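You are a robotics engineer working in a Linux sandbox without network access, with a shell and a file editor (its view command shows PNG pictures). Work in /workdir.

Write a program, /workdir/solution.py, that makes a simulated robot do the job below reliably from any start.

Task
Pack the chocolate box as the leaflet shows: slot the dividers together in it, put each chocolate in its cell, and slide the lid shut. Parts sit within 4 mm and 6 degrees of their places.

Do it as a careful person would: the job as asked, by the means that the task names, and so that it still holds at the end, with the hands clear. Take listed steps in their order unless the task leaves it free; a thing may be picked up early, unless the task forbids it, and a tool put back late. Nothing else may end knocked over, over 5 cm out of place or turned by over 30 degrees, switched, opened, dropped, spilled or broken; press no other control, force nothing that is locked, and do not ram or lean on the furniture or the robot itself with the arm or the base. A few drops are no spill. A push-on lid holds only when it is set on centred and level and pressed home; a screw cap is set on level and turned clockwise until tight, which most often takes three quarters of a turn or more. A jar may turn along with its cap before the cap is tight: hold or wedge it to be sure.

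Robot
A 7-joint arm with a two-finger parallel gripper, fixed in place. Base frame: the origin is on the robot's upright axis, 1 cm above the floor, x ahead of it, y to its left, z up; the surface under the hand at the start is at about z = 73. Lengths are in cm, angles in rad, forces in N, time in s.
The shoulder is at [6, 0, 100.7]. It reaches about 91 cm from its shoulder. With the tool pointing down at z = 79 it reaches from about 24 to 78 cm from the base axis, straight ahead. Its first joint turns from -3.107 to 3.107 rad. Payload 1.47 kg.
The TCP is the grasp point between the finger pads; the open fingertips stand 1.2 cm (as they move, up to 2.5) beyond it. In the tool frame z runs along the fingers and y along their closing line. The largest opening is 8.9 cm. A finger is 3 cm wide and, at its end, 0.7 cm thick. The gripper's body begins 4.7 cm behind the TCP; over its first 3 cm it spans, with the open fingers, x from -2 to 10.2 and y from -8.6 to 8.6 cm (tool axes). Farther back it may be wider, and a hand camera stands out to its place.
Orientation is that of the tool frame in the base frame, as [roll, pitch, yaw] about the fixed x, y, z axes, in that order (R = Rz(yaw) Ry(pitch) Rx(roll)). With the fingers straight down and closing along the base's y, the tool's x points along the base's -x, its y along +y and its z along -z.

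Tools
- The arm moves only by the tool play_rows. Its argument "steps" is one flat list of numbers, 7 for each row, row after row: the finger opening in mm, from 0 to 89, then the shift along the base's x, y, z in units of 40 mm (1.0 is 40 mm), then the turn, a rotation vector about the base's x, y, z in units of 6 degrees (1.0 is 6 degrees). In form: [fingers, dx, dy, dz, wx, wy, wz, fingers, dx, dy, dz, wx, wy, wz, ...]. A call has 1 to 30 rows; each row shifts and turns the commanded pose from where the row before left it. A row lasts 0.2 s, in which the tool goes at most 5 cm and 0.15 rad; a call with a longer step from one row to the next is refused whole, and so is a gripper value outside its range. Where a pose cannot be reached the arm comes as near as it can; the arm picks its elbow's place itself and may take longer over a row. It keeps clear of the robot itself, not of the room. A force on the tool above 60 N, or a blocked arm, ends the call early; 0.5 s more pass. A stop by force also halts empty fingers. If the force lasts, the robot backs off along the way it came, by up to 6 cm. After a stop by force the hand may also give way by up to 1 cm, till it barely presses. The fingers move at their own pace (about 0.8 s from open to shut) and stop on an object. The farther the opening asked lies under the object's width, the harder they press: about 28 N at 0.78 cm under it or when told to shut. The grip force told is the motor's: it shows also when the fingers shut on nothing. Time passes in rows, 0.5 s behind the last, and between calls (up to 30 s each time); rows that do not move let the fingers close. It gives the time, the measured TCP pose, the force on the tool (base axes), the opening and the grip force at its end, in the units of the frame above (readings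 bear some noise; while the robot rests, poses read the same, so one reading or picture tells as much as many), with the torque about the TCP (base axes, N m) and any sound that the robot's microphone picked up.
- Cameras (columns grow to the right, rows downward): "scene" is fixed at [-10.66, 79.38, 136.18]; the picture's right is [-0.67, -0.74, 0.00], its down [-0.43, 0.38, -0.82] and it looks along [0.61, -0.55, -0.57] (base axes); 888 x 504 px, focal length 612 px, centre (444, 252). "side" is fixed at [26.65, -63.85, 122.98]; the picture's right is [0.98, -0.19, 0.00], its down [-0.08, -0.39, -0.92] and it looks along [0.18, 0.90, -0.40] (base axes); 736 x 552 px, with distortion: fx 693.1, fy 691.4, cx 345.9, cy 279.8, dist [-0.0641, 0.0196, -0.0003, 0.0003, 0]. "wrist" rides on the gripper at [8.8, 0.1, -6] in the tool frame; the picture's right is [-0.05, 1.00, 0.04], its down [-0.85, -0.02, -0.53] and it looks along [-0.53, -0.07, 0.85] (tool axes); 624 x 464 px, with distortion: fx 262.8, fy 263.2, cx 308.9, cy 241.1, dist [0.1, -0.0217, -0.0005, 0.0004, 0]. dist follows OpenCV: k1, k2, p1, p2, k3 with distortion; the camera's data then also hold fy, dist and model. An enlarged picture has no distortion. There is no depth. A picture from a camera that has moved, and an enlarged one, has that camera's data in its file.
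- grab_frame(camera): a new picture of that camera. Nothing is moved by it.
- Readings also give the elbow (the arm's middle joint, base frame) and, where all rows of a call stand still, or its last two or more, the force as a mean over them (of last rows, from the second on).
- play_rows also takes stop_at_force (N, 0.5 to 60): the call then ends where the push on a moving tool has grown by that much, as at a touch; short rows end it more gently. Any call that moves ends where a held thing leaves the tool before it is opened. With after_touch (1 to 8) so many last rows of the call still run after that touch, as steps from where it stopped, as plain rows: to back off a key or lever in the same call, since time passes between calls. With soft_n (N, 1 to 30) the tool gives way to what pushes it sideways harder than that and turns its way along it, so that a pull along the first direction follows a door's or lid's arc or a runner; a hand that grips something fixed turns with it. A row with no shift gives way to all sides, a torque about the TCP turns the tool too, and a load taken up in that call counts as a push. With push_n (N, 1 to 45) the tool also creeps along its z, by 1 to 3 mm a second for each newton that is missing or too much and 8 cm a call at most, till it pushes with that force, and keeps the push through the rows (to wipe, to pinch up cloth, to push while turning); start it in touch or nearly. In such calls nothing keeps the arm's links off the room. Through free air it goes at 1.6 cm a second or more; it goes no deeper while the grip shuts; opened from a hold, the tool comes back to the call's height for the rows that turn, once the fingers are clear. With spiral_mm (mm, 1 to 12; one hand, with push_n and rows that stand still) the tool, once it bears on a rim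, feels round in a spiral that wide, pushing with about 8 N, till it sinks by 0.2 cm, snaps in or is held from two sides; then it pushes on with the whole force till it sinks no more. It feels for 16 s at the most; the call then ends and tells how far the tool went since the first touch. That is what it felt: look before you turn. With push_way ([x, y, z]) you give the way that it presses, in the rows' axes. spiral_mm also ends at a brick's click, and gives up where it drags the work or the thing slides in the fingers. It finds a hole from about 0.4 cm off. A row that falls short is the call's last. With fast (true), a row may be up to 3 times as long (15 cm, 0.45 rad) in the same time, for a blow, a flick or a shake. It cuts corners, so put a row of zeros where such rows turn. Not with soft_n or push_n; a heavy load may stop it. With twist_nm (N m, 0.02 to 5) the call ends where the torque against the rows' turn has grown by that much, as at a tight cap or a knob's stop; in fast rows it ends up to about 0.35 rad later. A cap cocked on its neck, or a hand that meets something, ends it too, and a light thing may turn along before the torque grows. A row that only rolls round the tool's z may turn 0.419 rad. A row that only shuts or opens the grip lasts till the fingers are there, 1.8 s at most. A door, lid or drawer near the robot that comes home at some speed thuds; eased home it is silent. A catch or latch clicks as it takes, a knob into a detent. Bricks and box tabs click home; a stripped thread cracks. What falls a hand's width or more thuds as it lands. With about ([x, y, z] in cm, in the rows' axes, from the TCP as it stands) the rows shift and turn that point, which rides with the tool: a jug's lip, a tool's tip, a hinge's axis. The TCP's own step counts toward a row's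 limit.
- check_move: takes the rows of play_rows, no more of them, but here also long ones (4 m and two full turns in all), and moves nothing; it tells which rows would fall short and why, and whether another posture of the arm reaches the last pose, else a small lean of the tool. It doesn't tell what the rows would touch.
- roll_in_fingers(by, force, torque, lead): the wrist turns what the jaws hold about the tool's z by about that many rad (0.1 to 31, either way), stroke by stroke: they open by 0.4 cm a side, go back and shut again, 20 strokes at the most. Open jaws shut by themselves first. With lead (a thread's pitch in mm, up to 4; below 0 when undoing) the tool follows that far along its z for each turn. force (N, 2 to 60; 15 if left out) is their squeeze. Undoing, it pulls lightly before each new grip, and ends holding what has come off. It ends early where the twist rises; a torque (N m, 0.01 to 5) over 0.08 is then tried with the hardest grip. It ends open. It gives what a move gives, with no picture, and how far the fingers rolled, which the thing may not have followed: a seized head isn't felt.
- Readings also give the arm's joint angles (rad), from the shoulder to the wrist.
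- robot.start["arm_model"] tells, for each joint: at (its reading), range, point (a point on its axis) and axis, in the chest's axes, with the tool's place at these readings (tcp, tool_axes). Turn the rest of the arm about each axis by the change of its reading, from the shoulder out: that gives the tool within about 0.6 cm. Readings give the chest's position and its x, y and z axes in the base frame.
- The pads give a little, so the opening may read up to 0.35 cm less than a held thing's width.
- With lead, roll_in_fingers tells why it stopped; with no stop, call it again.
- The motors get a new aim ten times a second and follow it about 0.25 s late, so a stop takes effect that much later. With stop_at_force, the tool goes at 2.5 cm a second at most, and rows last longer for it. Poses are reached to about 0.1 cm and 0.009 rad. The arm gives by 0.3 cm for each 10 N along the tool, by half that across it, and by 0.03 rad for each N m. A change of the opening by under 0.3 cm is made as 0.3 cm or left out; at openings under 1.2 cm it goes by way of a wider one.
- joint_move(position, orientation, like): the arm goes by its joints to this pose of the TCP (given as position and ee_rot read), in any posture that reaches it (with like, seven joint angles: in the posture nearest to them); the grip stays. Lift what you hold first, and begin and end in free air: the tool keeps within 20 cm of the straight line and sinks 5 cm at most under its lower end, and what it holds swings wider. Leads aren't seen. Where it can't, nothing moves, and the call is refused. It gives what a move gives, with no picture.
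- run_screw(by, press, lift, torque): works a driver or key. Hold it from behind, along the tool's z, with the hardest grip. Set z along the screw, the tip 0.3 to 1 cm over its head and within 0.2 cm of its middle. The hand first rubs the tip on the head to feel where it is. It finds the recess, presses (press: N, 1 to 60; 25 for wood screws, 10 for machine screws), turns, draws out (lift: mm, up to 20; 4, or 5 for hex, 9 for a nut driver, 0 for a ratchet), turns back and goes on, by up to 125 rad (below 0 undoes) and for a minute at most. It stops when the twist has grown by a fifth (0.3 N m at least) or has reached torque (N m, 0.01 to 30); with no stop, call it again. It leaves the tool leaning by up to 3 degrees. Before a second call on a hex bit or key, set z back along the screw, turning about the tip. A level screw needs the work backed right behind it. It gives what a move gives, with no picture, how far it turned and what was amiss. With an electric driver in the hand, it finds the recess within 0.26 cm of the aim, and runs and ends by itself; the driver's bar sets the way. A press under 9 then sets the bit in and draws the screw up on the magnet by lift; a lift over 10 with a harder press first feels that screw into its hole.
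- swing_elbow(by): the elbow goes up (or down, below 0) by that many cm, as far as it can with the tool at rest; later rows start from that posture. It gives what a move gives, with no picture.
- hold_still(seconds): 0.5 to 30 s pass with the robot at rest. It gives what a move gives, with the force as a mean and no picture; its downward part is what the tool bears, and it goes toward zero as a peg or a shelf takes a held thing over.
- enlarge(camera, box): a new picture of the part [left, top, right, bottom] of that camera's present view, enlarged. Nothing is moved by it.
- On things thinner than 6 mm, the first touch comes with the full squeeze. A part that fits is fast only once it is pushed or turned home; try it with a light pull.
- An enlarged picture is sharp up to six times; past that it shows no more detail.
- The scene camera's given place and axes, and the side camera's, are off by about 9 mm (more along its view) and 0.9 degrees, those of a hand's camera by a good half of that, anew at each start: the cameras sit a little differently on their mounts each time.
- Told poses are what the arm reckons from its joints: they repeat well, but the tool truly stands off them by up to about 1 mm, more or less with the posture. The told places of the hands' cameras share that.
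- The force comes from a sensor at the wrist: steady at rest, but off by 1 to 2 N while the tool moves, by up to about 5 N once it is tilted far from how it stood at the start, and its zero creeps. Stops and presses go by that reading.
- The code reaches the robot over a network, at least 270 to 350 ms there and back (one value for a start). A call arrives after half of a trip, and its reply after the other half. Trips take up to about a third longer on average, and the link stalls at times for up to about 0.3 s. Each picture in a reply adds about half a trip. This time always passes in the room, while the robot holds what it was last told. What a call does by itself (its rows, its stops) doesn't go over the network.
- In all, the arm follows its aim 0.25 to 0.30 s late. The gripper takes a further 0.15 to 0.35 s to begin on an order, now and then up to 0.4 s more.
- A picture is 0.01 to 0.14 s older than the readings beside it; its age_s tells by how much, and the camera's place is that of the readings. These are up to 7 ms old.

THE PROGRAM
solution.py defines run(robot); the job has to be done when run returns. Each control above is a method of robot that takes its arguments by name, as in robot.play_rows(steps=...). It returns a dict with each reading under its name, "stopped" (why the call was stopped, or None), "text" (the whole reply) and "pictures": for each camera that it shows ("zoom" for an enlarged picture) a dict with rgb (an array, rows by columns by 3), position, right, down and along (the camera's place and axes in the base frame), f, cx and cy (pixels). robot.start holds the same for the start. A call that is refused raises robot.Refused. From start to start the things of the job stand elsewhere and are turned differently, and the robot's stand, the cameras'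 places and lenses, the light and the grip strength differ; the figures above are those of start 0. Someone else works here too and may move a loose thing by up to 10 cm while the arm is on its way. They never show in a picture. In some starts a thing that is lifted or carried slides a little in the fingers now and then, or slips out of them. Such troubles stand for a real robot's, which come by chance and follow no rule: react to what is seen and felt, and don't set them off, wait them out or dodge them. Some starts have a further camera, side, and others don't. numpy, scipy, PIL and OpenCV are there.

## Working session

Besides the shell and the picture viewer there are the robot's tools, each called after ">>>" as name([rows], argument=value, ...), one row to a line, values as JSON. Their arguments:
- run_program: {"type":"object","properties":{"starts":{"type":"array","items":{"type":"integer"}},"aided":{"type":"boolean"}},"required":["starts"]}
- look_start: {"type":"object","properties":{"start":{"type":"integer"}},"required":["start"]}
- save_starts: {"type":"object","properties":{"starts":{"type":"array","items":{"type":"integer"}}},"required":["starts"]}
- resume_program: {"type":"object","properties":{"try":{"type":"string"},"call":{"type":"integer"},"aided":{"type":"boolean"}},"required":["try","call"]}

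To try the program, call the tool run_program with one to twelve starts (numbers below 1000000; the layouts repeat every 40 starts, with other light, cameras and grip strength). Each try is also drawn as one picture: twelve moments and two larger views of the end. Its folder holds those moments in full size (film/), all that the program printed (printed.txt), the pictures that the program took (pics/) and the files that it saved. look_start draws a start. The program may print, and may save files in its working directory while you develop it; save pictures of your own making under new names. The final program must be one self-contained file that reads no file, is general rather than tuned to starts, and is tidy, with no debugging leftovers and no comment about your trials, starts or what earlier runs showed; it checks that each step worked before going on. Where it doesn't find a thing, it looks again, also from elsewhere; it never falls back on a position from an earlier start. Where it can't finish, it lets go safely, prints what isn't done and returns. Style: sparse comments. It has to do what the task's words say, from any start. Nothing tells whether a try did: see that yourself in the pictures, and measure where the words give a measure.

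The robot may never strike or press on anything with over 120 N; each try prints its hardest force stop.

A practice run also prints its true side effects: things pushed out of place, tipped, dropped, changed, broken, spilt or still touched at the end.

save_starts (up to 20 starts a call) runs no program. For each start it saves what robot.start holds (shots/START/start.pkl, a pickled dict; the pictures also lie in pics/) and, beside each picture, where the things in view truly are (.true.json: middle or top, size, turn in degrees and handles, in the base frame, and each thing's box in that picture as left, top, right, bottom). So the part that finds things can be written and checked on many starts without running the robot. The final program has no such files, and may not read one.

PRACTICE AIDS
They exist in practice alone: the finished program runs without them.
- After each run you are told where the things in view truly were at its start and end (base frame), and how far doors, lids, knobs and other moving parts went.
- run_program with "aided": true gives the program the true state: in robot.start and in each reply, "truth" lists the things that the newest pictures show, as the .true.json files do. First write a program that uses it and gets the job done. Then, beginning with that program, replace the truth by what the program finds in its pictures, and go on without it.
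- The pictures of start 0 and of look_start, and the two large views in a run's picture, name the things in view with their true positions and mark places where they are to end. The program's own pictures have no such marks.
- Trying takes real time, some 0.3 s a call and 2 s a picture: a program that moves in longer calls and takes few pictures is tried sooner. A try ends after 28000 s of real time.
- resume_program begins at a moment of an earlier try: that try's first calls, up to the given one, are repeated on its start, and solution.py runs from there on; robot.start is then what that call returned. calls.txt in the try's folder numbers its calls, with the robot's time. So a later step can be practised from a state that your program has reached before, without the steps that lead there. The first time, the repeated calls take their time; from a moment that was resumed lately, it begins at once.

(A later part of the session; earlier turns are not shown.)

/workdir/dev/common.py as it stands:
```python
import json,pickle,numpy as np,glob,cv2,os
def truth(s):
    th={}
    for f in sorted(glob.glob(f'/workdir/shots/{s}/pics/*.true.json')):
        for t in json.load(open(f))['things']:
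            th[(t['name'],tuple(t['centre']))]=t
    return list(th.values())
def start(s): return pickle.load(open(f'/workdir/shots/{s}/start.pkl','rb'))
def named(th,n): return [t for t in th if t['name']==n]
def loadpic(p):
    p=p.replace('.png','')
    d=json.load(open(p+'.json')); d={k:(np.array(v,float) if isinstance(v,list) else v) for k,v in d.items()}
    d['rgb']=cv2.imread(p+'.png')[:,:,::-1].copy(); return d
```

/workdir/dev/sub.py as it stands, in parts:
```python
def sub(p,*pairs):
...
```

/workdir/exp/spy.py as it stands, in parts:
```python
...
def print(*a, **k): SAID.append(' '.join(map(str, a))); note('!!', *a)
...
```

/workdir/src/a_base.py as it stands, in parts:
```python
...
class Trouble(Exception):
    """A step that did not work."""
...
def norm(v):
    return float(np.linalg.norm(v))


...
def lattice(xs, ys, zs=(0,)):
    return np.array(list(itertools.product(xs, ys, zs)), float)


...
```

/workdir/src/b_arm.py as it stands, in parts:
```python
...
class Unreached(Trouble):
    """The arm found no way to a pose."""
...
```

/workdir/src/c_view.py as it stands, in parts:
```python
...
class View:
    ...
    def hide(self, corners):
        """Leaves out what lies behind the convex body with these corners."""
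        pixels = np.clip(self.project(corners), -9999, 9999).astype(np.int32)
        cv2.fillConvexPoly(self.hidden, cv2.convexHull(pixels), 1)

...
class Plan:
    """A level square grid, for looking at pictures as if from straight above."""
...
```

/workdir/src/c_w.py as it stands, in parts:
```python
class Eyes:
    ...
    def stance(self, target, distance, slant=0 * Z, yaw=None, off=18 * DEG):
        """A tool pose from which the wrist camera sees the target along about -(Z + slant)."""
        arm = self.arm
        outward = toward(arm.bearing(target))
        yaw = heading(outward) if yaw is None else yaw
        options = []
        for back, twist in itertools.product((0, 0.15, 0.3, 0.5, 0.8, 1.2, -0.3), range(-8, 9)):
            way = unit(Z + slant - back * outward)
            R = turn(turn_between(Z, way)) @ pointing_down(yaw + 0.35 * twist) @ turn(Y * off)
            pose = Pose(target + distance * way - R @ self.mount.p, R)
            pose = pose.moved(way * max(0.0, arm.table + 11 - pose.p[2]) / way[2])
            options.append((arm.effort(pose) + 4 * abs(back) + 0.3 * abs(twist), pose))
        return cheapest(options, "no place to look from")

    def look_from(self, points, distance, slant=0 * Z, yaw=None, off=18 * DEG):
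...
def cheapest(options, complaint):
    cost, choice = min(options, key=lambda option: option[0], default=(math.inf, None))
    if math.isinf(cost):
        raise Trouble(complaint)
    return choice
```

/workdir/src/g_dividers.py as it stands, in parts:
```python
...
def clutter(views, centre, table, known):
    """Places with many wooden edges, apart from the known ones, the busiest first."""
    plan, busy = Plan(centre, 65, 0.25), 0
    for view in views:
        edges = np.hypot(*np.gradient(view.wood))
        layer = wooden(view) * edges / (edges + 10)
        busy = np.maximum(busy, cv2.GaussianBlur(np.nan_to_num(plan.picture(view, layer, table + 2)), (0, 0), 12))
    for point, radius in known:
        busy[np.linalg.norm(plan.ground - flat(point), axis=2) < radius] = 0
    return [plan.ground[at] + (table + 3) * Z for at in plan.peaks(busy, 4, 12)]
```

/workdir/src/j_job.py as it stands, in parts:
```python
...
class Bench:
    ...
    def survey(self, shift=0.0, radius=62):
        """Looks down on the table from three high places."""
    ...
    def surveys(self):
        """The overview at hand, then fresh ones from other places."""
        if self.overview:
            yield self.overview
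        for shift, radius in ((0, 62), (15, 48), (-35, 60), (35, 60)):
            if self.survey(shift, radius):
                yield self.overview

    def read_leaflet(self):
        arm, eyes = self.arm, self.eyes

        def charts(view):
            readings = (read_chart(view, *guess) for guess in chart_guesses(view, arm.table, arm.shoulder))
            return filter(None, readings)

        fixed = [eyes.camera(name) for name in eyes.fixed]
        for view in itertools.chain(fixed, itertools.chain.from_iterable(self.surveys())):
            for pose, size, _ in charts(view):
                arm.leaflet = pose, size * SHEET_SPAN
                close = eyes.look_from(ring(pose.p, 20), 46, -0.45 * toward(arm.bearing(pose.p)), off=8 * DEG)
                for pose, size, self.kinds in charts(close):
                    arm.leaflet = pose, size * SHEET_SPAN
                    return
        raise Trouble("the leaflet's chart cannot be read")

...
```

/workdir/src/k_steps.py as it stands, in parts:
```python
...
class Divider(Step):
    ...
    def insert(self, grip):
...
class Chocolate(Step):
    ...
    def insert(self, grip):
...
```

View /workdir/runs/048_start149/film.png

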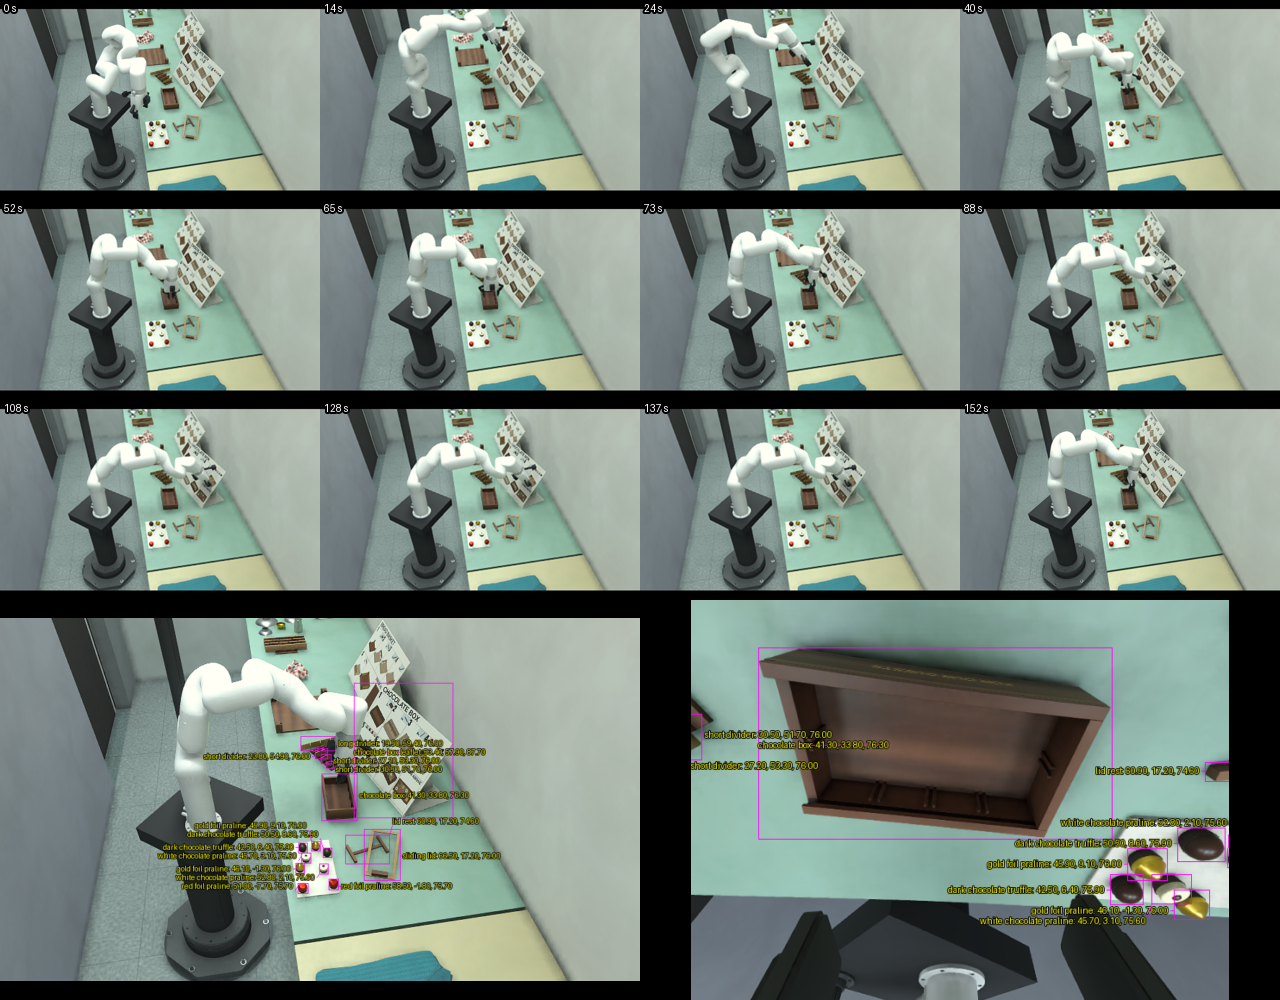

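```bash
cd /workdir && ls runs/048_start149 runs/048_start149/pics | head -80; cut -c1-220 runs/048_start149/calls.txt | head -90; cat build.sh; cat exp/spy.py; cat dev/n.sh
```

```text
runs/048_start149:
calls.txt
film
film.png
pics
printed.txt
solution.py

runs/048_start149/pics:
000_scene.json
000_scene.png
000_side.json
000_side.png
000_wrist.json
000_wrist.png
005_wrist.json
005_wrist.png
008_wrist.json
008_wrist.png
010_wrist.json
010_wrist.png
014_zoom.json
014_zoom.png
018_zoom.json
018_zoom.png
020_zoom.json
020_zoom.png
023_wrist.json
023_wrist.png
026_zoom.json
026_zoom.png
029_zoom.json
029_zoom.png
040_zoom.json
040_zoom.png
043_zoom.json
043_zoom.png
046_zoom.json
046_zoom.png
048_zoom.json
048_zoom.png
051_zoom.json
051_zoom.png
053_zoom.json
053_zoom.png
056_zoom.json
056_zoom.png
058_zoom.json
058_zoom.png
061_zoom.json
061_zoom.png
063_zoom.json
063_zoom.png
066_zoom.json
066_zoom.png
068_zoom.json
068_zoom.png
071_zoom.json
071_zoom.png
073_zoom.json
073_zoom.png
076_zoom.json
076_zoom.png
078_zoom.json
078_zoom.png
081_zoom.json
081_zoom.png
083_zoom.json
083_zoom.png
1 1.8 s swing_elbow
2 8.8 s play_rows
3 10.7 s play_rows
4 11.1 s grab_frame
5 14.4 s play_rows
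6 14.8 s grab_frame
7 18.0 s play_rows
8 18.4 s grab_frame
9 23.7 s play_rows
10 25.1 s swing_elbow
11 25.4 s enlarge
12 31.8 s play_rows
13 33.1 s swing_elbow
14 33.4 s enlarge
15 36.3 s play_rows
16 36.6 s enlarge
17 40.1 s play_rows
18 40.5 s grab_frame
19 43.6 s play_rows
20 44.9 s swing_elbow
21 45.3 s enlarge
22 48.8 s play_rows
23 49.1 s enlarge
24 51.9 s play_rows
25 55.0 s play_rows
26 56.6 s hold_still
27 58.5 s play_rows
28 60.1 s hold_still
29 64.5 s play_rows
30 69.1 s play_rows
31 69.4 s enlarge
32 72.7 s play_rows
33 73.0 s enlarge
34 78.8 s play_rows
35 79.2 s enlarge
36 82.5 s play_rows
37 82.8 s enlarge
38 88.5 s play_rows
39 88.8 s enlarge
40 92.1 s play_rows
41 92.5 s enlarge
42 98.3 s play_rows
43 98.6 s enlarge
44 102.0 s play_rows
45 102.4 s enlarge
46 108.2 s play_rows
47 108.5 s enlarge
48 111.8 s play_rows
49 112.2 s enlarge
50 118.0 s play_rows
51 118.3 s enlarge
52 121.7 s play_rows
53 122.0 s enlarge
54 127.7 s play_rows
55 128.1 s enlarge
56 131.4 s play_rows
57 131.7 s enlarge
58 137.4 s play_rows
59 137.8 s enlarge
60 141.1 s play_rows
61 141.4 s enlarge
62 147.2 s play_rows
63 147.5 s enlarge
64 150.9 s play_rows
65 151.2 s enlarge
cd /workdir; cat src/[a-y]_*.py "$@" > solution.py; python -m py_compile solution.py && wc -l solution.py


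import pickle, traceback, sys
real_run = run
LOOKS, BENCH = [], []
class Spy:
    def __init__(s, robot): s.r = robot; s.start = robot.start; s.Refused = robot.Refused
    def __getattr__(s, name):
        def call(**k):
            r = getattr(s.r, name)(**k)
            CALLS.append(dict({a: b for a, b in r.items() if a != 'pictures'}, name=name, args=k))
            return r
        return call
def _init(self, robot, old=Bench.__init__):
    old(self, robot); BENCH.append(self)
Bench.__init__ = _init
def _look(self, points=None, name='wrist', old=Eyes.look):
    v = old(self, points, name); b = BENCH[0]; f = sys._getframe(1); tags = []; step = ''
    while f:
        tags.append(f.f_code.co_qualname)
        if isinstance(f.f_locals.get('self'), Step): step = f.f_locals['self'].name
        f = f.f_back
    pr = lambda p: p and (p.p, p.R)
    LOOKS.append(dict(call=len(CALLS), cam=name, tags=tags[:7], step=step, pose=pr(v.pose), hidden=cv2.imencode('.png', v.hidden)[1], box=pr(b.box), scale=b.scale,
                      tool=pr(b.arm.pose), table=b.arm.table, kinds=b.kinds, fix={k: pr(p) for k, p in self.correction.items()}, leaflet=b.arm.leaflet and (pr(b.arm.leaflet[0]), b.arm.leaflet[1])))
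    return v
Eyes.look = _look
import builtins
SAID = []
def print(*a, **k): SAID.append(' '.join(map(str, a))); note('!!', *a)
def run(robot):
    try: real_run(Spy(robot))
    except Exception: print(traceback.format_exc()[-900:])
    builtins.print(len(SAID) - 1, 'troubles;', SAID[-1])
    open('notes.txt', 'w').write('\n'.join(NOTES) + '\n'); pickle.dump(CALLS, open('calls.pkl', 'wb')); pickle.dump(LOOKS, open('looks.pkl', 'wb'))
for d in /workdir/runs/$1*; do echo $d | cut -d/ -f4; grep -v -E ' box [01]|divider( [123])? 0\.[0-4]| at \[|aligned|calibration|touch| lower | grip \[| hover |lost on purpose|took 0.[23]| gap |scooped 0.[23]| dividers | rest | laid | scoop ' $d/notes.txt | cut -c1-150; done
```

```bash
cd /workdir/dev && cat lib.py && python - <<'E'
import cv2, numpy as np
fs=['005_wrist','008_wrist','010_wrist','040_zoom','043_zoom','046_zoom']
ims=[cv2.resize(cv2.imread(f'/workdir/runs/048_start149/pics/{f}.png'),(520,388)) for f in fs]
cv2.imwrite('/workdir/viz/m.png',np.vstack([np.hstack(ims[:3]),np.hstack(ims[3:])]))
E
```

```text
import sys,glob,time
for f in sorted(glob.glob('/workdir/src/[a-y]_*.py')): exec(compile(open(f).read(),f,'exec'))
from common import *
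def sheet(ims,nc,out='/workdir/viz/m.png'):
    rows=[]
    for i in range(0,len(ims),nc):
        H=max(m.shape[0] for m in ims[i:i+nc]); rows.append(np.hstack([np.pad(m,((0,H-m.shape[0]+3),(0,3),(0,0))) for m in ims[i:i+nc]]))
    W=max(r.shape[1] for r in rows); cv2.imwrite(out,np.vstack([np.pad(r,((0,0),(0,W-r.shape[1]),(0,0))) for r in rows]))
def draw(v,pts=(),text='',w=480,crop=None):
    im=v.rgb[:,:,::-1].copy(); o=vec(0,0)
    if crop is not None:
        u=v.project(np.array(crop)); a=np.clip(u.min(0),0,v.size-9).astype(int); b=np.clip(u.max(0),a+8,v.size).astype(int); im=im[a[1]:b[1],a[0]:b[0]]; o=a
    k=w/max(im.shape[1],im.shape[0]); im=cv2.resize(im,None,fx=k,fy=k,interpolation=cv2.INTER_AREA if k<1 else cv2.INTER_CUBIC)
    for i,P in enumerate(pts):
        for u in (v.project(np.array(P).reshape(-1,3))-o+.5)*k-.5:
            if abs(u).max()<5000: cv2.circle(im,tuple(int(round(c*8)) for c in u),9,[(255,0,0),(0,0,255),(255,0,255),(255,255,0),(0,255,0)][i%5],-1,cv2.LINE_AA,3)
    cv2.putText(im,str(text),(3,14),0,.5,(0,0,255),1,cv2.LINE_AA); return im
def ortho(v,pose,xr,yr,ppc,text=''):
    xs=np.arange(xr[0],xr[1],1/ppc); ys=np.arange(yr[1],yr[0],-1/ppc)
    im=np.nan_to_num(v.sample(v.rgb.astype(np.float32),pose(xs[None,:,None]*X+ys[:,None,None]*Y)))[:,:,::-1].astype(np.uint8).copy()
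    cv2.putText(im,str(text),(3,14),0,.5,(0,0,255),1,cv2.LINE_AA); return im
def logs():
    for f in ['/workdir/runs/010_start1/log.pkl']+sorted(glob.glob('/workdir/runs/011_*/log.pkl'),key=lambda f:int(f.split('start')[1].split('/')[0])):
        s=int(f.split('start')[1].split('/')[0]); yield s,pickle.load(open(f,'rb'))
def views(log,tag,fix=Pose()): return [View(l['pic'],fix) for l in log if l['tag']==tag]
np.set_printoptions(suppress=True,linewidth=170,precision=3,legacy='1.25')
def cal(s):
    c=pickle.load(open('/workdir/dev/cal.pkl','rb'))[s]; return Pose(c[0],c[1]),Pose(c[2],c[3]),c[4]
class L: pass
def looks(pat,tag='',cam=None):
    for d in sorted(sum([glob.glob('/workdir/runs/%s*/looks.pkl'%p if 'start' not in p else '/workdir/runs/%s/looks.pkl'%p) for p in pat.split(',')],[])):
        d=d[:-10]; C=pickle.load(open(d+'/calls.pkl','rb')); K=pickle.load(open(d+'/looks.pkl','rb'))
        P=sorted([p for p in glob.glob(d+'/pics/*.png')],key=lambda p:int(os.path.basename(p).split('_')[0]))[-len(K):]
        for k,p in zip(K,P):
            if all(any(t in x for x in k['tags']) for t in tag.split('+')) and cam in (None,k['cam']):
                l=L(); l.__dict__.update(k); l.run=d.split('/')[-1]; l.path=p
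                l.view=View(loadpic(p)).placed(Pose(*k['pose'])); l.view.hidden=cv2.imdecode(k['hidden'],0)
                l.box=k['box'] and Pose(*k['box']); l.tool=Pose(*k['tool']); l.truth=C[k['call']-1].get('truth',[]); yield l
```

View /workdir/viz/m.png

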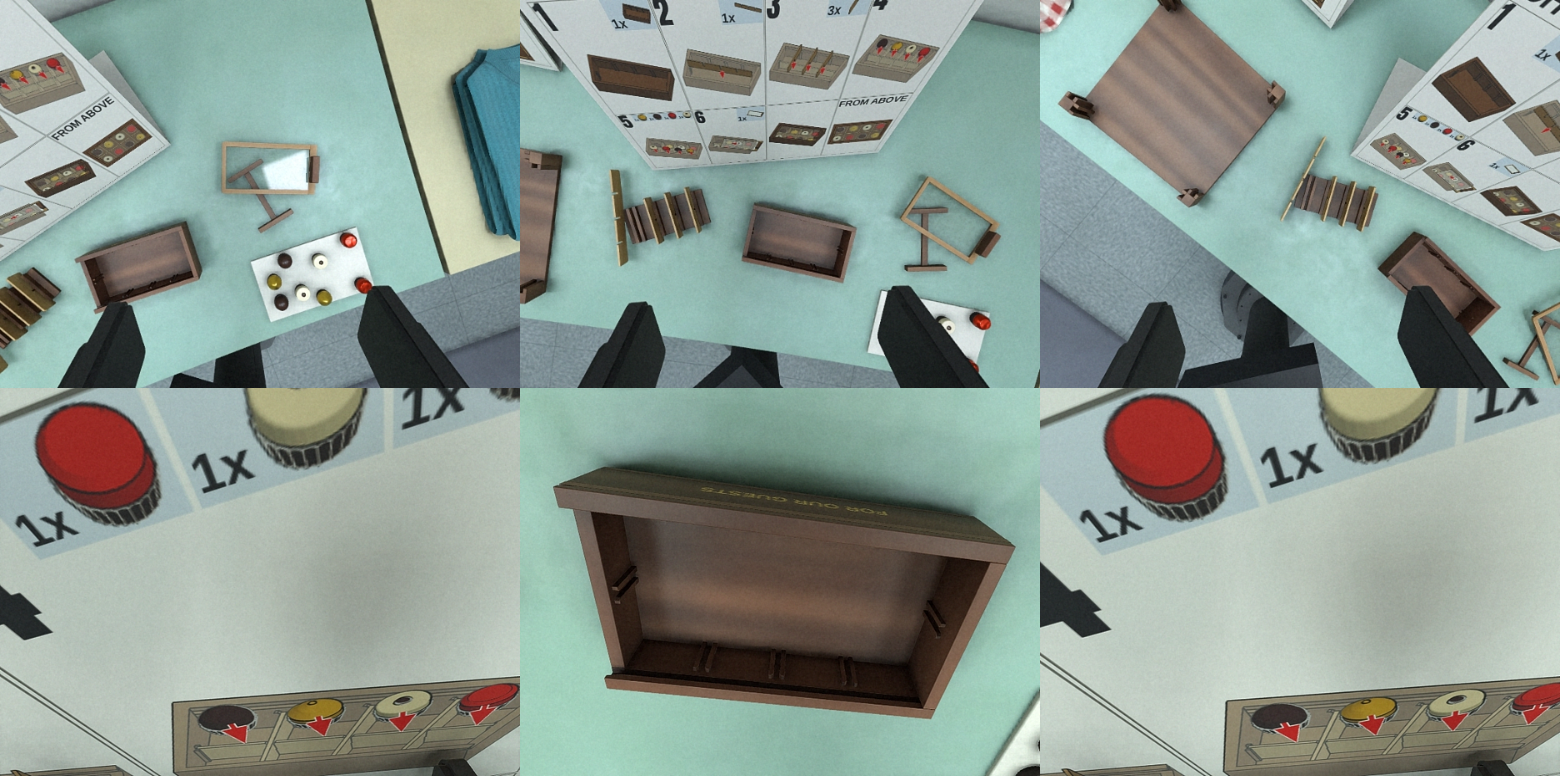

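View /workdir/runs/048_start150/film.png

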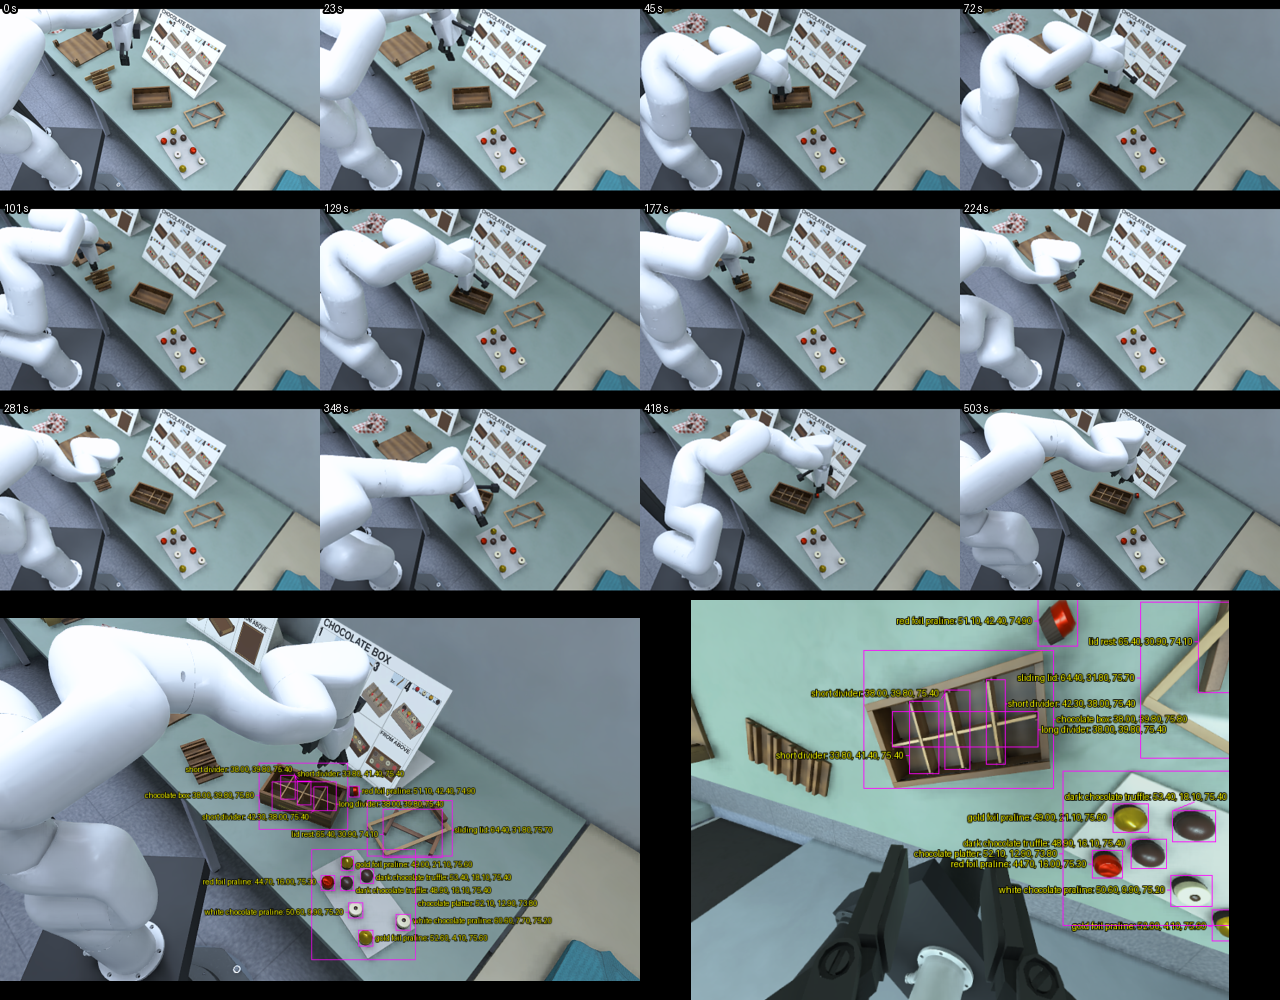

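View /workdir/runs/048_start155/film.png

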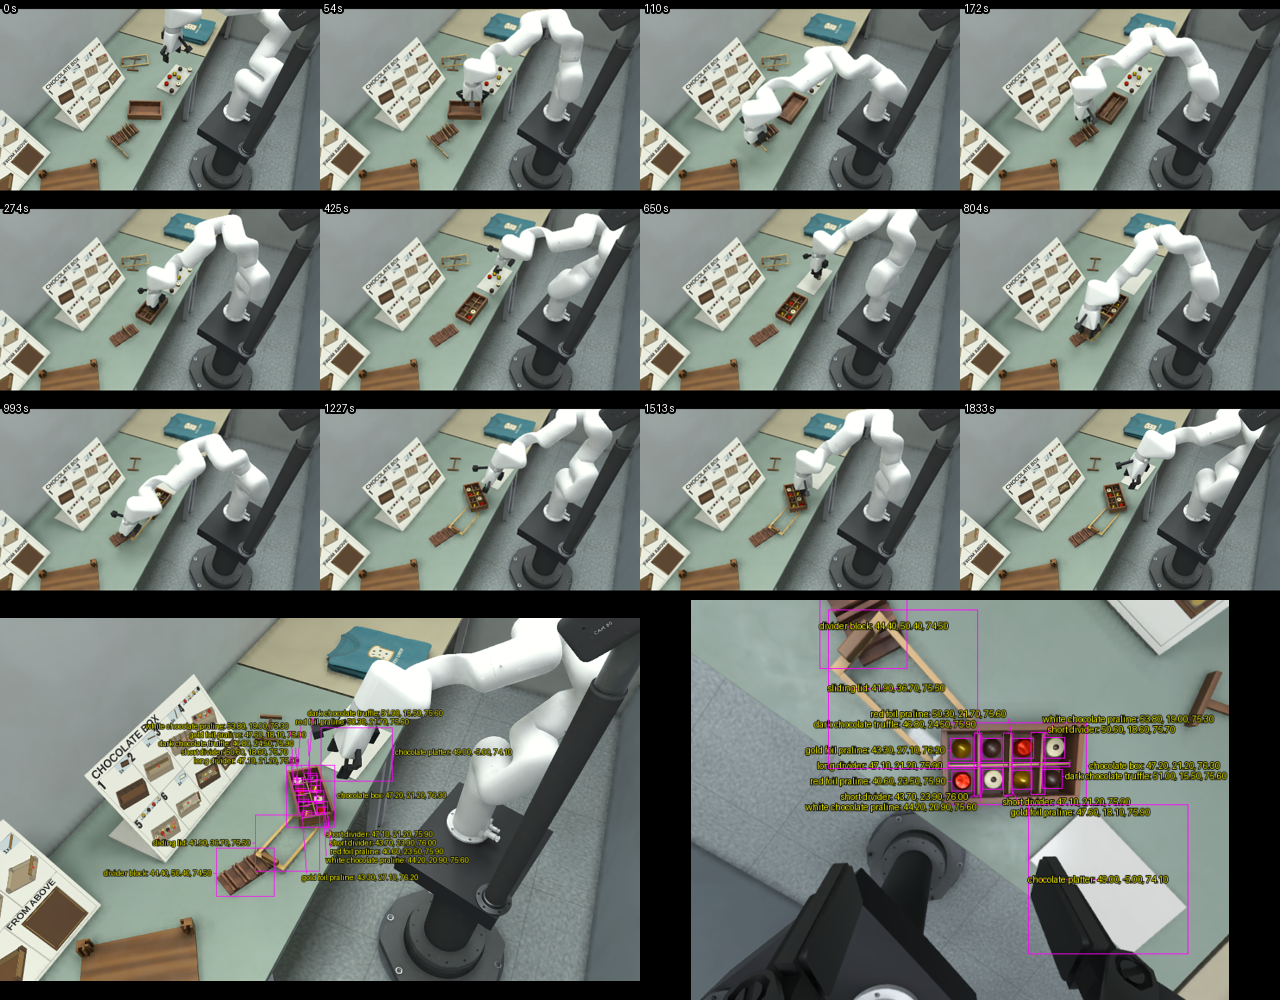

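```bash
cd /workdir && cat dev/sub.py dev/common.py | head -70; python - <<'E'
import glob,json,numpy as np
D=[]
for d in sorted(glob.glob('shots/*')):
    T={}
    for f in glob.glob(d+'/**/*.true.json',recursive=True):
        j=json.load(open(f)); j=j if isinstance(j,list) else j.get('things',j)
        for t in j: T[t['name']]=t
    try:
        g=lambda n:np.array(T[n].get('middle',T[n].get('top')))
        D.append([np.linalg.norm((g(n)-g('chocolate box'))[:2]) for n in ('divider block','chocolate platter','sliding lid')])
    except Exception as e: print(d,e)
D=np.array(D); print(len(D),D.min(0),D.max(0))
E
```

```text
def sub(p,*pairs):
    p='/workdir/'+p; s=open(p).read()
    for a,b in zip(pairs[::2],pairs[1::2]):
        if isinstance(a,tuple):
            i=s.index(a[0]); j=s.index(a[1],i+1) if a[1] else len(s); s=s[:i]+b+s[j:]
        else:
            assert s.count(a)==1,(s.count(a),a); s=s.replace(a,b)
    open(p,'w').write(s)
import json,pickle,numpy as np,glob,cv2,os
def truth(s):
    th={}
    for f in sorted(glob.glob(f'/workdir/shots/{s}/pics/*.true.json')):
        for t in json.load(open(f))['things']:
            th[(t['name'],tuple(t['centre']))]=t
    return list(th.values())
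def start(s): return pickle.load(open(f'/workdir/shots/{s}/start.pkl','rb'))
def named(th,n): return [t for t in th if t['name']==n]
def loadpic(p):
    p=p.replace('.png','')
    d=json.load(open(p+'.json')); d={k:(np.array(v,float) if isinstance(v,list) else v) for k,v in d.items()}
    d['rgb']=cv2.imread(p+'.png')[:,:,::-1].copy(); return d
shots/0 unsupported operand type(s) for -: 'NoneType' and 'NoneType'
shots/1 'divider block'
shots/10 'divider block'
shots/11 'divider block'
shots/12 'divider block'
shots/13 'divider block'
shots/14 'divider block'
shots/15 'divider block'
shots/16 'divider block'
shots/17 'divider block'
shots/18 unsupported operand type(s) for -: 'NoneType' and 'NoneType'
shots/19 'divider block'
shots/2 'divider block'
shots/20 'divider block'
shots/21 'divider block'
shots/22 'divider block'
shots/23 'divider block'
shots/24 'divider block'
shots/25 'divider block'
shots/26 'divider block'
shots/27 'divider block'
shots/28 unsupported operand type(s) for -: 'NoneType' and 'NoneType'
shots/29 'divider block'
shots/3 'divider block'
shots/30 unsupported operand type(s) for -: 'NoneType' and 'NoneType'
shots/31 unsupported operand type(s) for -: 'NoneType' and 'NoneType'
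shots/32 unsupported operand type(s) for -: 'NoneType' and 'NoneType'
shots/33 'divider block'
shots/34 unsupported operand type(s) for -: 'NoneType' and 'NoneType'
shots/35 unsupported operand type(s) for -: 'NoneType' and 'NoneType'
shots/36 'divider block'
shots/37 'divider block'
shots/38 unsupported operand type(s) for -: 'NoneType' and 'NoneType'
shots/39 unsupported operand type(s) for -: 'NoneType' and 'NoneType'
shots/4 'divider block'
shots/5 'divider block'
shots/6 'divider block'
shots/7 unsupported operand type(s) for -: 'NoneType' and 'NoneType'
shots/8 unsupported operand type(s) for -: 'NoneType' and 'NoneType'
shots/9 unsupported operand type(s) for -: 'NoneType' and 'NoneType'Traceback (most recent call last):
  File "<stdin>", line 12, in <module>
    return umr_minimum(a, axis, None, out, keepdims, initial, where)
ValueError: zero-size array to reduction operation minimum which has no identity
```

```bash
cd /workdir/dev && export OMP_NUM_THREADS=1 OPENBLAS_NUM_THREADS=1 && python - <<'E'
from common import *
D=[]
for s in range(40):
    T=truth(s); g=lambda n:np.mean([t['centre'] for t in named(T,n)],0) if named(T,n) else np.full(3,np.nan)
    D.append([np.linalg.norm((g(n)-g('chocolate box'))[:2]) for n in ('short divider','long divider','chocolate platter','sliding lid')])
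D=np.array(D); print(np.nanmin(D,0),np.nanmax(D,0)); print(set(t['name'] for s in range(40) for t in truth(s)))
E
cd /workdir && python - <<'E'
import sys; sys.path.insert(0,'dev')
from sub import sub
sub('src/c_w.py',
'''        options = []
        for back, twist in itertools.product((0, 0.15, 0.3, 0.5, 0.8, 1.2, -0.3), range(-8, 9)):''',
'''        options = []
        for back, twist in itertools.product((0, 0.15, 0.3, 0.5, 0.8, 1.2, -0.3), range(-8, 9)):''',
'''        return cheapest(options, "no place to look from")
''','''        if distance < 50 and all(math.isinf(cost) for cost, _ in options):
            return self.stance(target, distance + 10, slant, yaw, off)
        return cheapest(options, "no place to look from")
''',
'''        raise Trouble(complaint)''','''        raise Unreached(complaint)''')
sub('src/j_job.py',('''        """The overview at hand, then''','''    def read_leaflet'''),
'''        """The overview at hand, then fresh ones from other places; the leaflet, once read, is left out."""
        for place in (None, (0, 62), (15, 48), (-35, 60), (35, 60)):
            views = self.survey(*place) if place else self.overview
            for view in views if self.kinds else ():
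                frame, span = self.arm.leaflet
                view.hide(frame(lattice(*span.T[:2])))
            if views:
                yield views

''')
sub('src/g_dividers.py','''    plan, busy = Plan(centre, 65, 0.25), 0''','''    plan, busy = Plan(centre, 55, 0.25), 0''')
E
grep -n "Unreached" src/*.py
```

```text
[13.04155751 21.52301094 23.48041737 19.7395542 ] [31.33179074 40.73033268 38.48428251 43.54595274]
{'chocolate box', 'chocolate box leaflet', 'dark chocolate truffle', 'chocolate platter', 'gold foil praline', 'red foil praline', 'long divider', 'lid rest', 'sliding lid', 'white chocolate praline', 'divider block', 'short divider'}
src/b_arm.py:39:class Unreached(Trouble):
src/b_arm.py:56:            raise Unreached(f"the arm refused a move ({refusal})") from None
src/c_w.py:55:        with suppress(Unreached):
src/c_w.py:69:        raise Unreached(complaint)
```

```bash
cd /workdir && bash build.sh exp/spy.py
```

```text
2223 solution.py
```

>>> run_program(starts=[149,150,155,157], aided=true)

```text
start 149: the program ran to its end; ended at 1143 s after 637 calls; force stops 0; side effects: none; picture: runs/049_start149/film.png
truly, at the start (base frame, cm): chocolate box middle [41.5, 34.1, 76.3], turned 126.0 degrees; long divider middle [19.5, 59.4, 76.0], turned 52.0 degrees; short divider middle [23.8, 54.9, 76.0], turned -116.0 degrees; short divider middle [27.2, 53.3, 76.0], turned -116.0 degrees; short divider middle [30.5, 51.7, 76.0], turned -116.0 degrees; dark chocolate truffle middle [42.5, 6.4, 75.9], turned -176.0 degrees; gold foil praline middle [46.1, -1.3, 76.0], turned -117.0 degrees; white chocolate praline middle [45.7, 3.1, 75.6], turned 81.0 degrees; red foil praline middle [51.0, -7.7, 75.7], turned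 153.0 degrees; white chocolate praline middle [52.8, 2.1, 75.6], turned -14.0 degrees; red foil praline middle [58.5, -1.8, 75.7], turned -36.0 degrees; dark chocolate truffle middle [50.5, 8.6, 75.9], turned -54.0 degrees; gold foil praline middle [45.9, 9.1, 76.0], turned 147.0 degrees; sliding lid middle [66.5, 17.2, 76.0], turned -72.0 degrees; chocolate platter middle [49.4, 1.9, 74.3], turned -52.0 degrees; lid rest middle [60.9, 17.2, 74.6], turned -129.0 degrees
truly, at the end (base frame, cm): chocolate box middle [42.9, 38.4, 76.3], turned 137.0 degrees; long divider middle [42.9, 38.4, 75.9], turned 137.0 degrees; short divider middle [42.9, 38.4, 75.9], turned -133.0 degrees; short divider middle [46.2, 35.3, 75.9], turned -133.0 degrees; short divider middle [39.6, 41.5, 75.9], turned -133.0 degrees; dark chocolate truffle middle [42.8, 41.6, 75.8], turned -114.0 degrees; gold foil praline middle [39.5, 44.7, 75.9], turned -72.0 degrees; white chocolate praline middle [49.6, 35.5, 75.5], turned 77.0 degrees; red foil praline middle [46.1, 38.5, 75.6], turned -144.0 degrees; white chocolate praline middle [39.6, 38.1, 75.5], turned 33.0 degrees; red foil praline middle [36.4, 41.4, 75.6], turned -34.0 degrees; dark chocolate truffle middle [46.2, 32.2, 75.8], turned 20.0 degrees; gold foil praline middle [42.9, 35.1, 75.9], turned 180.0 degrees; sliding lid middle [42.7, 38.6, 78.6], turned 137.0 degrees; divider block middle [25.3, 54.3, 74.7], turned -26.0 degrees; chocolate box leaflet middle [53.0, 57.5, 87.7], turned -36.0 degrees
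2 troubles; The box is packed and its lid is shut.

start 150: the program ran to its end; ended at 808 s after 419 calls; force stops 0; side effects: none; picture: runs/049_start150/film.png
truly, at the start (base frame, cm): chocolate box middle [38.1, 39.6, 75.8], turned 7.0 degrees; long divider middle [8.5, 55.9, 75.5], turned 37.0 degrees; short divider middle [9.2, 52.7, 75.5], turned -151.0 degrees; short divider middle [10.1, 50.5, 75.5], turned -149.0 degrees; short divider middle [12.0, 47.2, 75.5], turned -149.0 degrees; dark chocolate truffle middle [48.9, 16.1, 75.4], turned 171.0 degrees; gold foil praline middle [49.0, 21.1, 75.6], turned 39.0 degrees; white chocolate praline middle [60.6, 7.7, 75.2], turned -59.0 degrees; red foil praline middle [44.7, 16.0, 75.3], turned -88.0 degrees; white chocolate praline middle [50.6, 9.9, 75.2], turned -79.0 degrees; red foil praline middle [57.3, 12.1, 75.3], turned 121.0 degrees; dark chocolate truffle middle [53.4, 18.1, 75.4], turned -180.0 degrees; gold foil praline middle [52.6, 4.1, 75.6], turned 169.0 degrees; sliding lid middle [64.4, 31.8, 75.7], turned 26.0 degrees; divider block middle [9.1, 52.1, 74.2], turned -59.0 degrees; chocolate box leaflet middle [52.3, 63.5, 87.1], turned -46.0 degrees
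truly, at the end (base frame, cm): chocolate box middle [37.3, 40.3, 75.8], turned -22.0 degrees; long divider middle [37.3, 40.3, 75.4], turned -22.0 degrees; short divider middle [33.0, 42.0, 75.4], turned 69.0 degrees; short divider middle [37.2, 40.3, 75.4], turned -112.0 degrees; short divider middle [41.5, 38.6, 75.4], turned -112.0 degrees; dark chocolate truffle middle [38.5, 37.3, 75.3], turned -140.0 degrees; gold foil praline middle [42.8, 35.6, 75.4], turned 71.0 degrees; white chocolate praline middle [30.0, 40.6, 75.0], turned -43.0 degrees; red foil praline middle [34.3, 39.1, 75.1], turned -43.0 degrees; white chocolate praline middle [40.2, 41.8, 75.0], turned -28.0 degrees; red foil praline middle [44.5, 39.9, 75.1], turned 137.0 degrees; dark chocolate truffle middle [31.8, 45.0, 75.3], turned 101.0 degrees; gold foil praline middle [36.0, 43.4, 75.4], turned -119.0 degrees; sliding lid middle [37.6, 40.1, 78.2], turned -22.0 degrees; chocolate platter middle [52.1, 12.9, 73.8], turned -57.0 degrees; lid rest middle [65.4, 30.8, 74.1], turned -27.0 degrees
0 troubles; The box is packed and its lid is shut.

start 155: the program ran to its end; ended at 276 s after 141 calls; force stops 0; side effects: none; picture: runs/049_start155/film.png
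truly, at the start (base frame, cm): chocolate box middle [45.7, 31.6, 76.0], turned 38.0 degrees; long divider middle [41.5, 57.8, 75.6], turned -5.0 degrees; short divider middle [43.2, 50.6, 75.7], turned 163.0 degrees; short divider middle [43.9, 48.2, 75.7], turned 168.0 degrees; short divider middle [43.8, 45.8, 75.7], turned 166.0 degrees; dark chocolate truffle middle [43.2, 10.1, 75.6], turned 141.0 degrees; gold foil praline middle [46.6, -1.7, 75.7], turned -100.0 degrees; white chocolate praline middle [43.2, 3.4, 75.4], turned 159.0 degrees; red foil praline middle [49.2, 7.5, 75.5], turned -47.0 degrees; white chocolate praline middle [45.1, -11.7, 75.4], turned -123.0 degrees; red foil praline middle [51.4, 1.7, 75.5], turned 166.0 degrees; dark chocolate truffle middle [50.5, -8.5, 75.6], turned 60.0 degrees; gold foil praline middle [50.6, -2.6, 75.7], turned -9.0 degrees; sliding lid middle [79.3, 3.9, 75.7], turned 48.0 degrees; chocolate platter middle [48.4, 0.0, 74.1], turned -83.0 degrees
truly, at the end (base frame, cm): chocolate box middle [39.5, 35.7, 76.0], turned -32.0 degrees; long divider middle [39.5, 35.7, 75.6], turned 148.0 degrees; short divider middle [43.2, 50.7, 75.7], turned 164.0 degrees; short divider middle [44.0, 48.2, 75.7], turned 168.0 degrees; short divider middle [43.2, 33.4, 75.6], turned 57.0 degrees; dark chocolate truffle middle [43.2, 10.1, 75.6], turned 141.0 degrees; gold foil praline middle [46.6, -1.7, 75.7], turned -100.0 degrees; white chocolate praline middle [43.2, 3.4, 75.4], turned 159.0 degrees; red foil praline middle [49.2, 7.5, 75.5], turned -47.0 degrees; white chocolate praline middle [45.1, -11.7, 75.4], turned -123.0 degrees; red foil praline middle [51.4, 1.7, 75.5], turned 166.0 degrees; dark chocolate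 truffle middle [50.5, -8.5, 75.6], turned 60.0 degrees; gold foil praline middle [50.6, -2.6, 75.7], turned -9.0 degrees; sliding lid middle [79.3, 3.9, 75.7], turned 48.0 degrees; divider block middle [44.3, 50.0, 74.5], turned -102.0 degrees; chocolate box leaflet middle [77.7, 43.4, 87.6], turned -77.0 degrees
0 troubles; Not done from this step on. Short divider 2: name 'arm' is not defined.

start 157: the program ran to its end; ended at 885 s after 443 calls; force stops 0; side effects: none; picture: runs/049_start157/film.png
truly, at the start (base frame, cm): chocolate box middle [21.3, 50.5, 75.7], turned -137.0 degrees; long divider middle [3.3, 62.3, 75.4], turned 70.0 degrees; short divider middle [6.4, 61.1, 75.4], turned -117.0 degrees; short divider middle [12.7, 59.7, 75.4], turned -115.0 degrees; short divider middle [15.3, 56.4, 75.4], turned -124.0 degrees; dark chocolate truffle middle [51.7, 15.8, 75.4], turned 96.0 degrees; gold foil praline middle [35.6, 25.2, 75.5], turned -20.0 degrees; white chocolate praline middle [36.7, 19.0, 75.2], turned -23.0 degrees; red foil praline middle [46.5, 21.5, 75.3], turned -138.0 degrees; white chocolate praline middle [39.5, 21.9, 75.2], turned 74.0 degrees; red foil praline middle [43.0, 12.6, 75.3], turned 123.0 degrees; dark chocolate truffle middle [31.7, 22.7, 75.4], turned 50.0 degrees; gold foil praline middle [48.6, 10.3, 75.5], turned -108.0 degrees; sliding lid middle [44.8, 34.9, 75.7], turned -91.0 degrees; divider block middle [10.0, 60.9, 74.2], turned -29.0 degrees; lid rest middle [45.2, 33.8, 74.1], turned -43.0 degrees
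truly, at the end (base frame, cm): chocolate box middle [22.3, 51.7, 75.7], turned -137.0 degrees; long divider middle [22.3, 51.7, 75.3], turned 43.0 degrees; short divider middle [25.4, 54.6, 75.3], turned 133.0 degrees; short divider middle [22.2, 51.7, 75.3], turned 133.0 degrees; short divider middle [19.2, 48.8, 75.3], turned 132.0 degrees; dark chocolate truffle middle [28.5, 54.3, 75.2], turned 26.0 degrees; gold foil praline middle [16.4, 48.9, 75.4], turned -123.0 degrees; white chocolate praline middle [25.5, 57.8, 75.0], turned 34.0 degrees; red foil praline middle [19.1, 45.9, 75.1], turned -83.0 degrees; white chocolate praline middle [22.3, 48.5, 75.0], turned -13.0 degrees; red foil praline middle [22.4, 54.6, 75.1], turned 60.0 degrees; dark chocolate truffle middle [19.2, 51.8, 75.2], turned -28.0 degrees; gold foil praline middle [25.2, 51.3, 75.4], turned -170.0 degrees; sliding lid middle [22.0, 51.5, 77.9], turned -137.0 degrees; divider block middle [9.9, 60.9, 74.2], turned -28.0 degrees; chocolate box leaflet middle [38.7, 67.8, 86.1], turned -37.0 degrees
2 troubles; The box is packed and its lid is shut.
```

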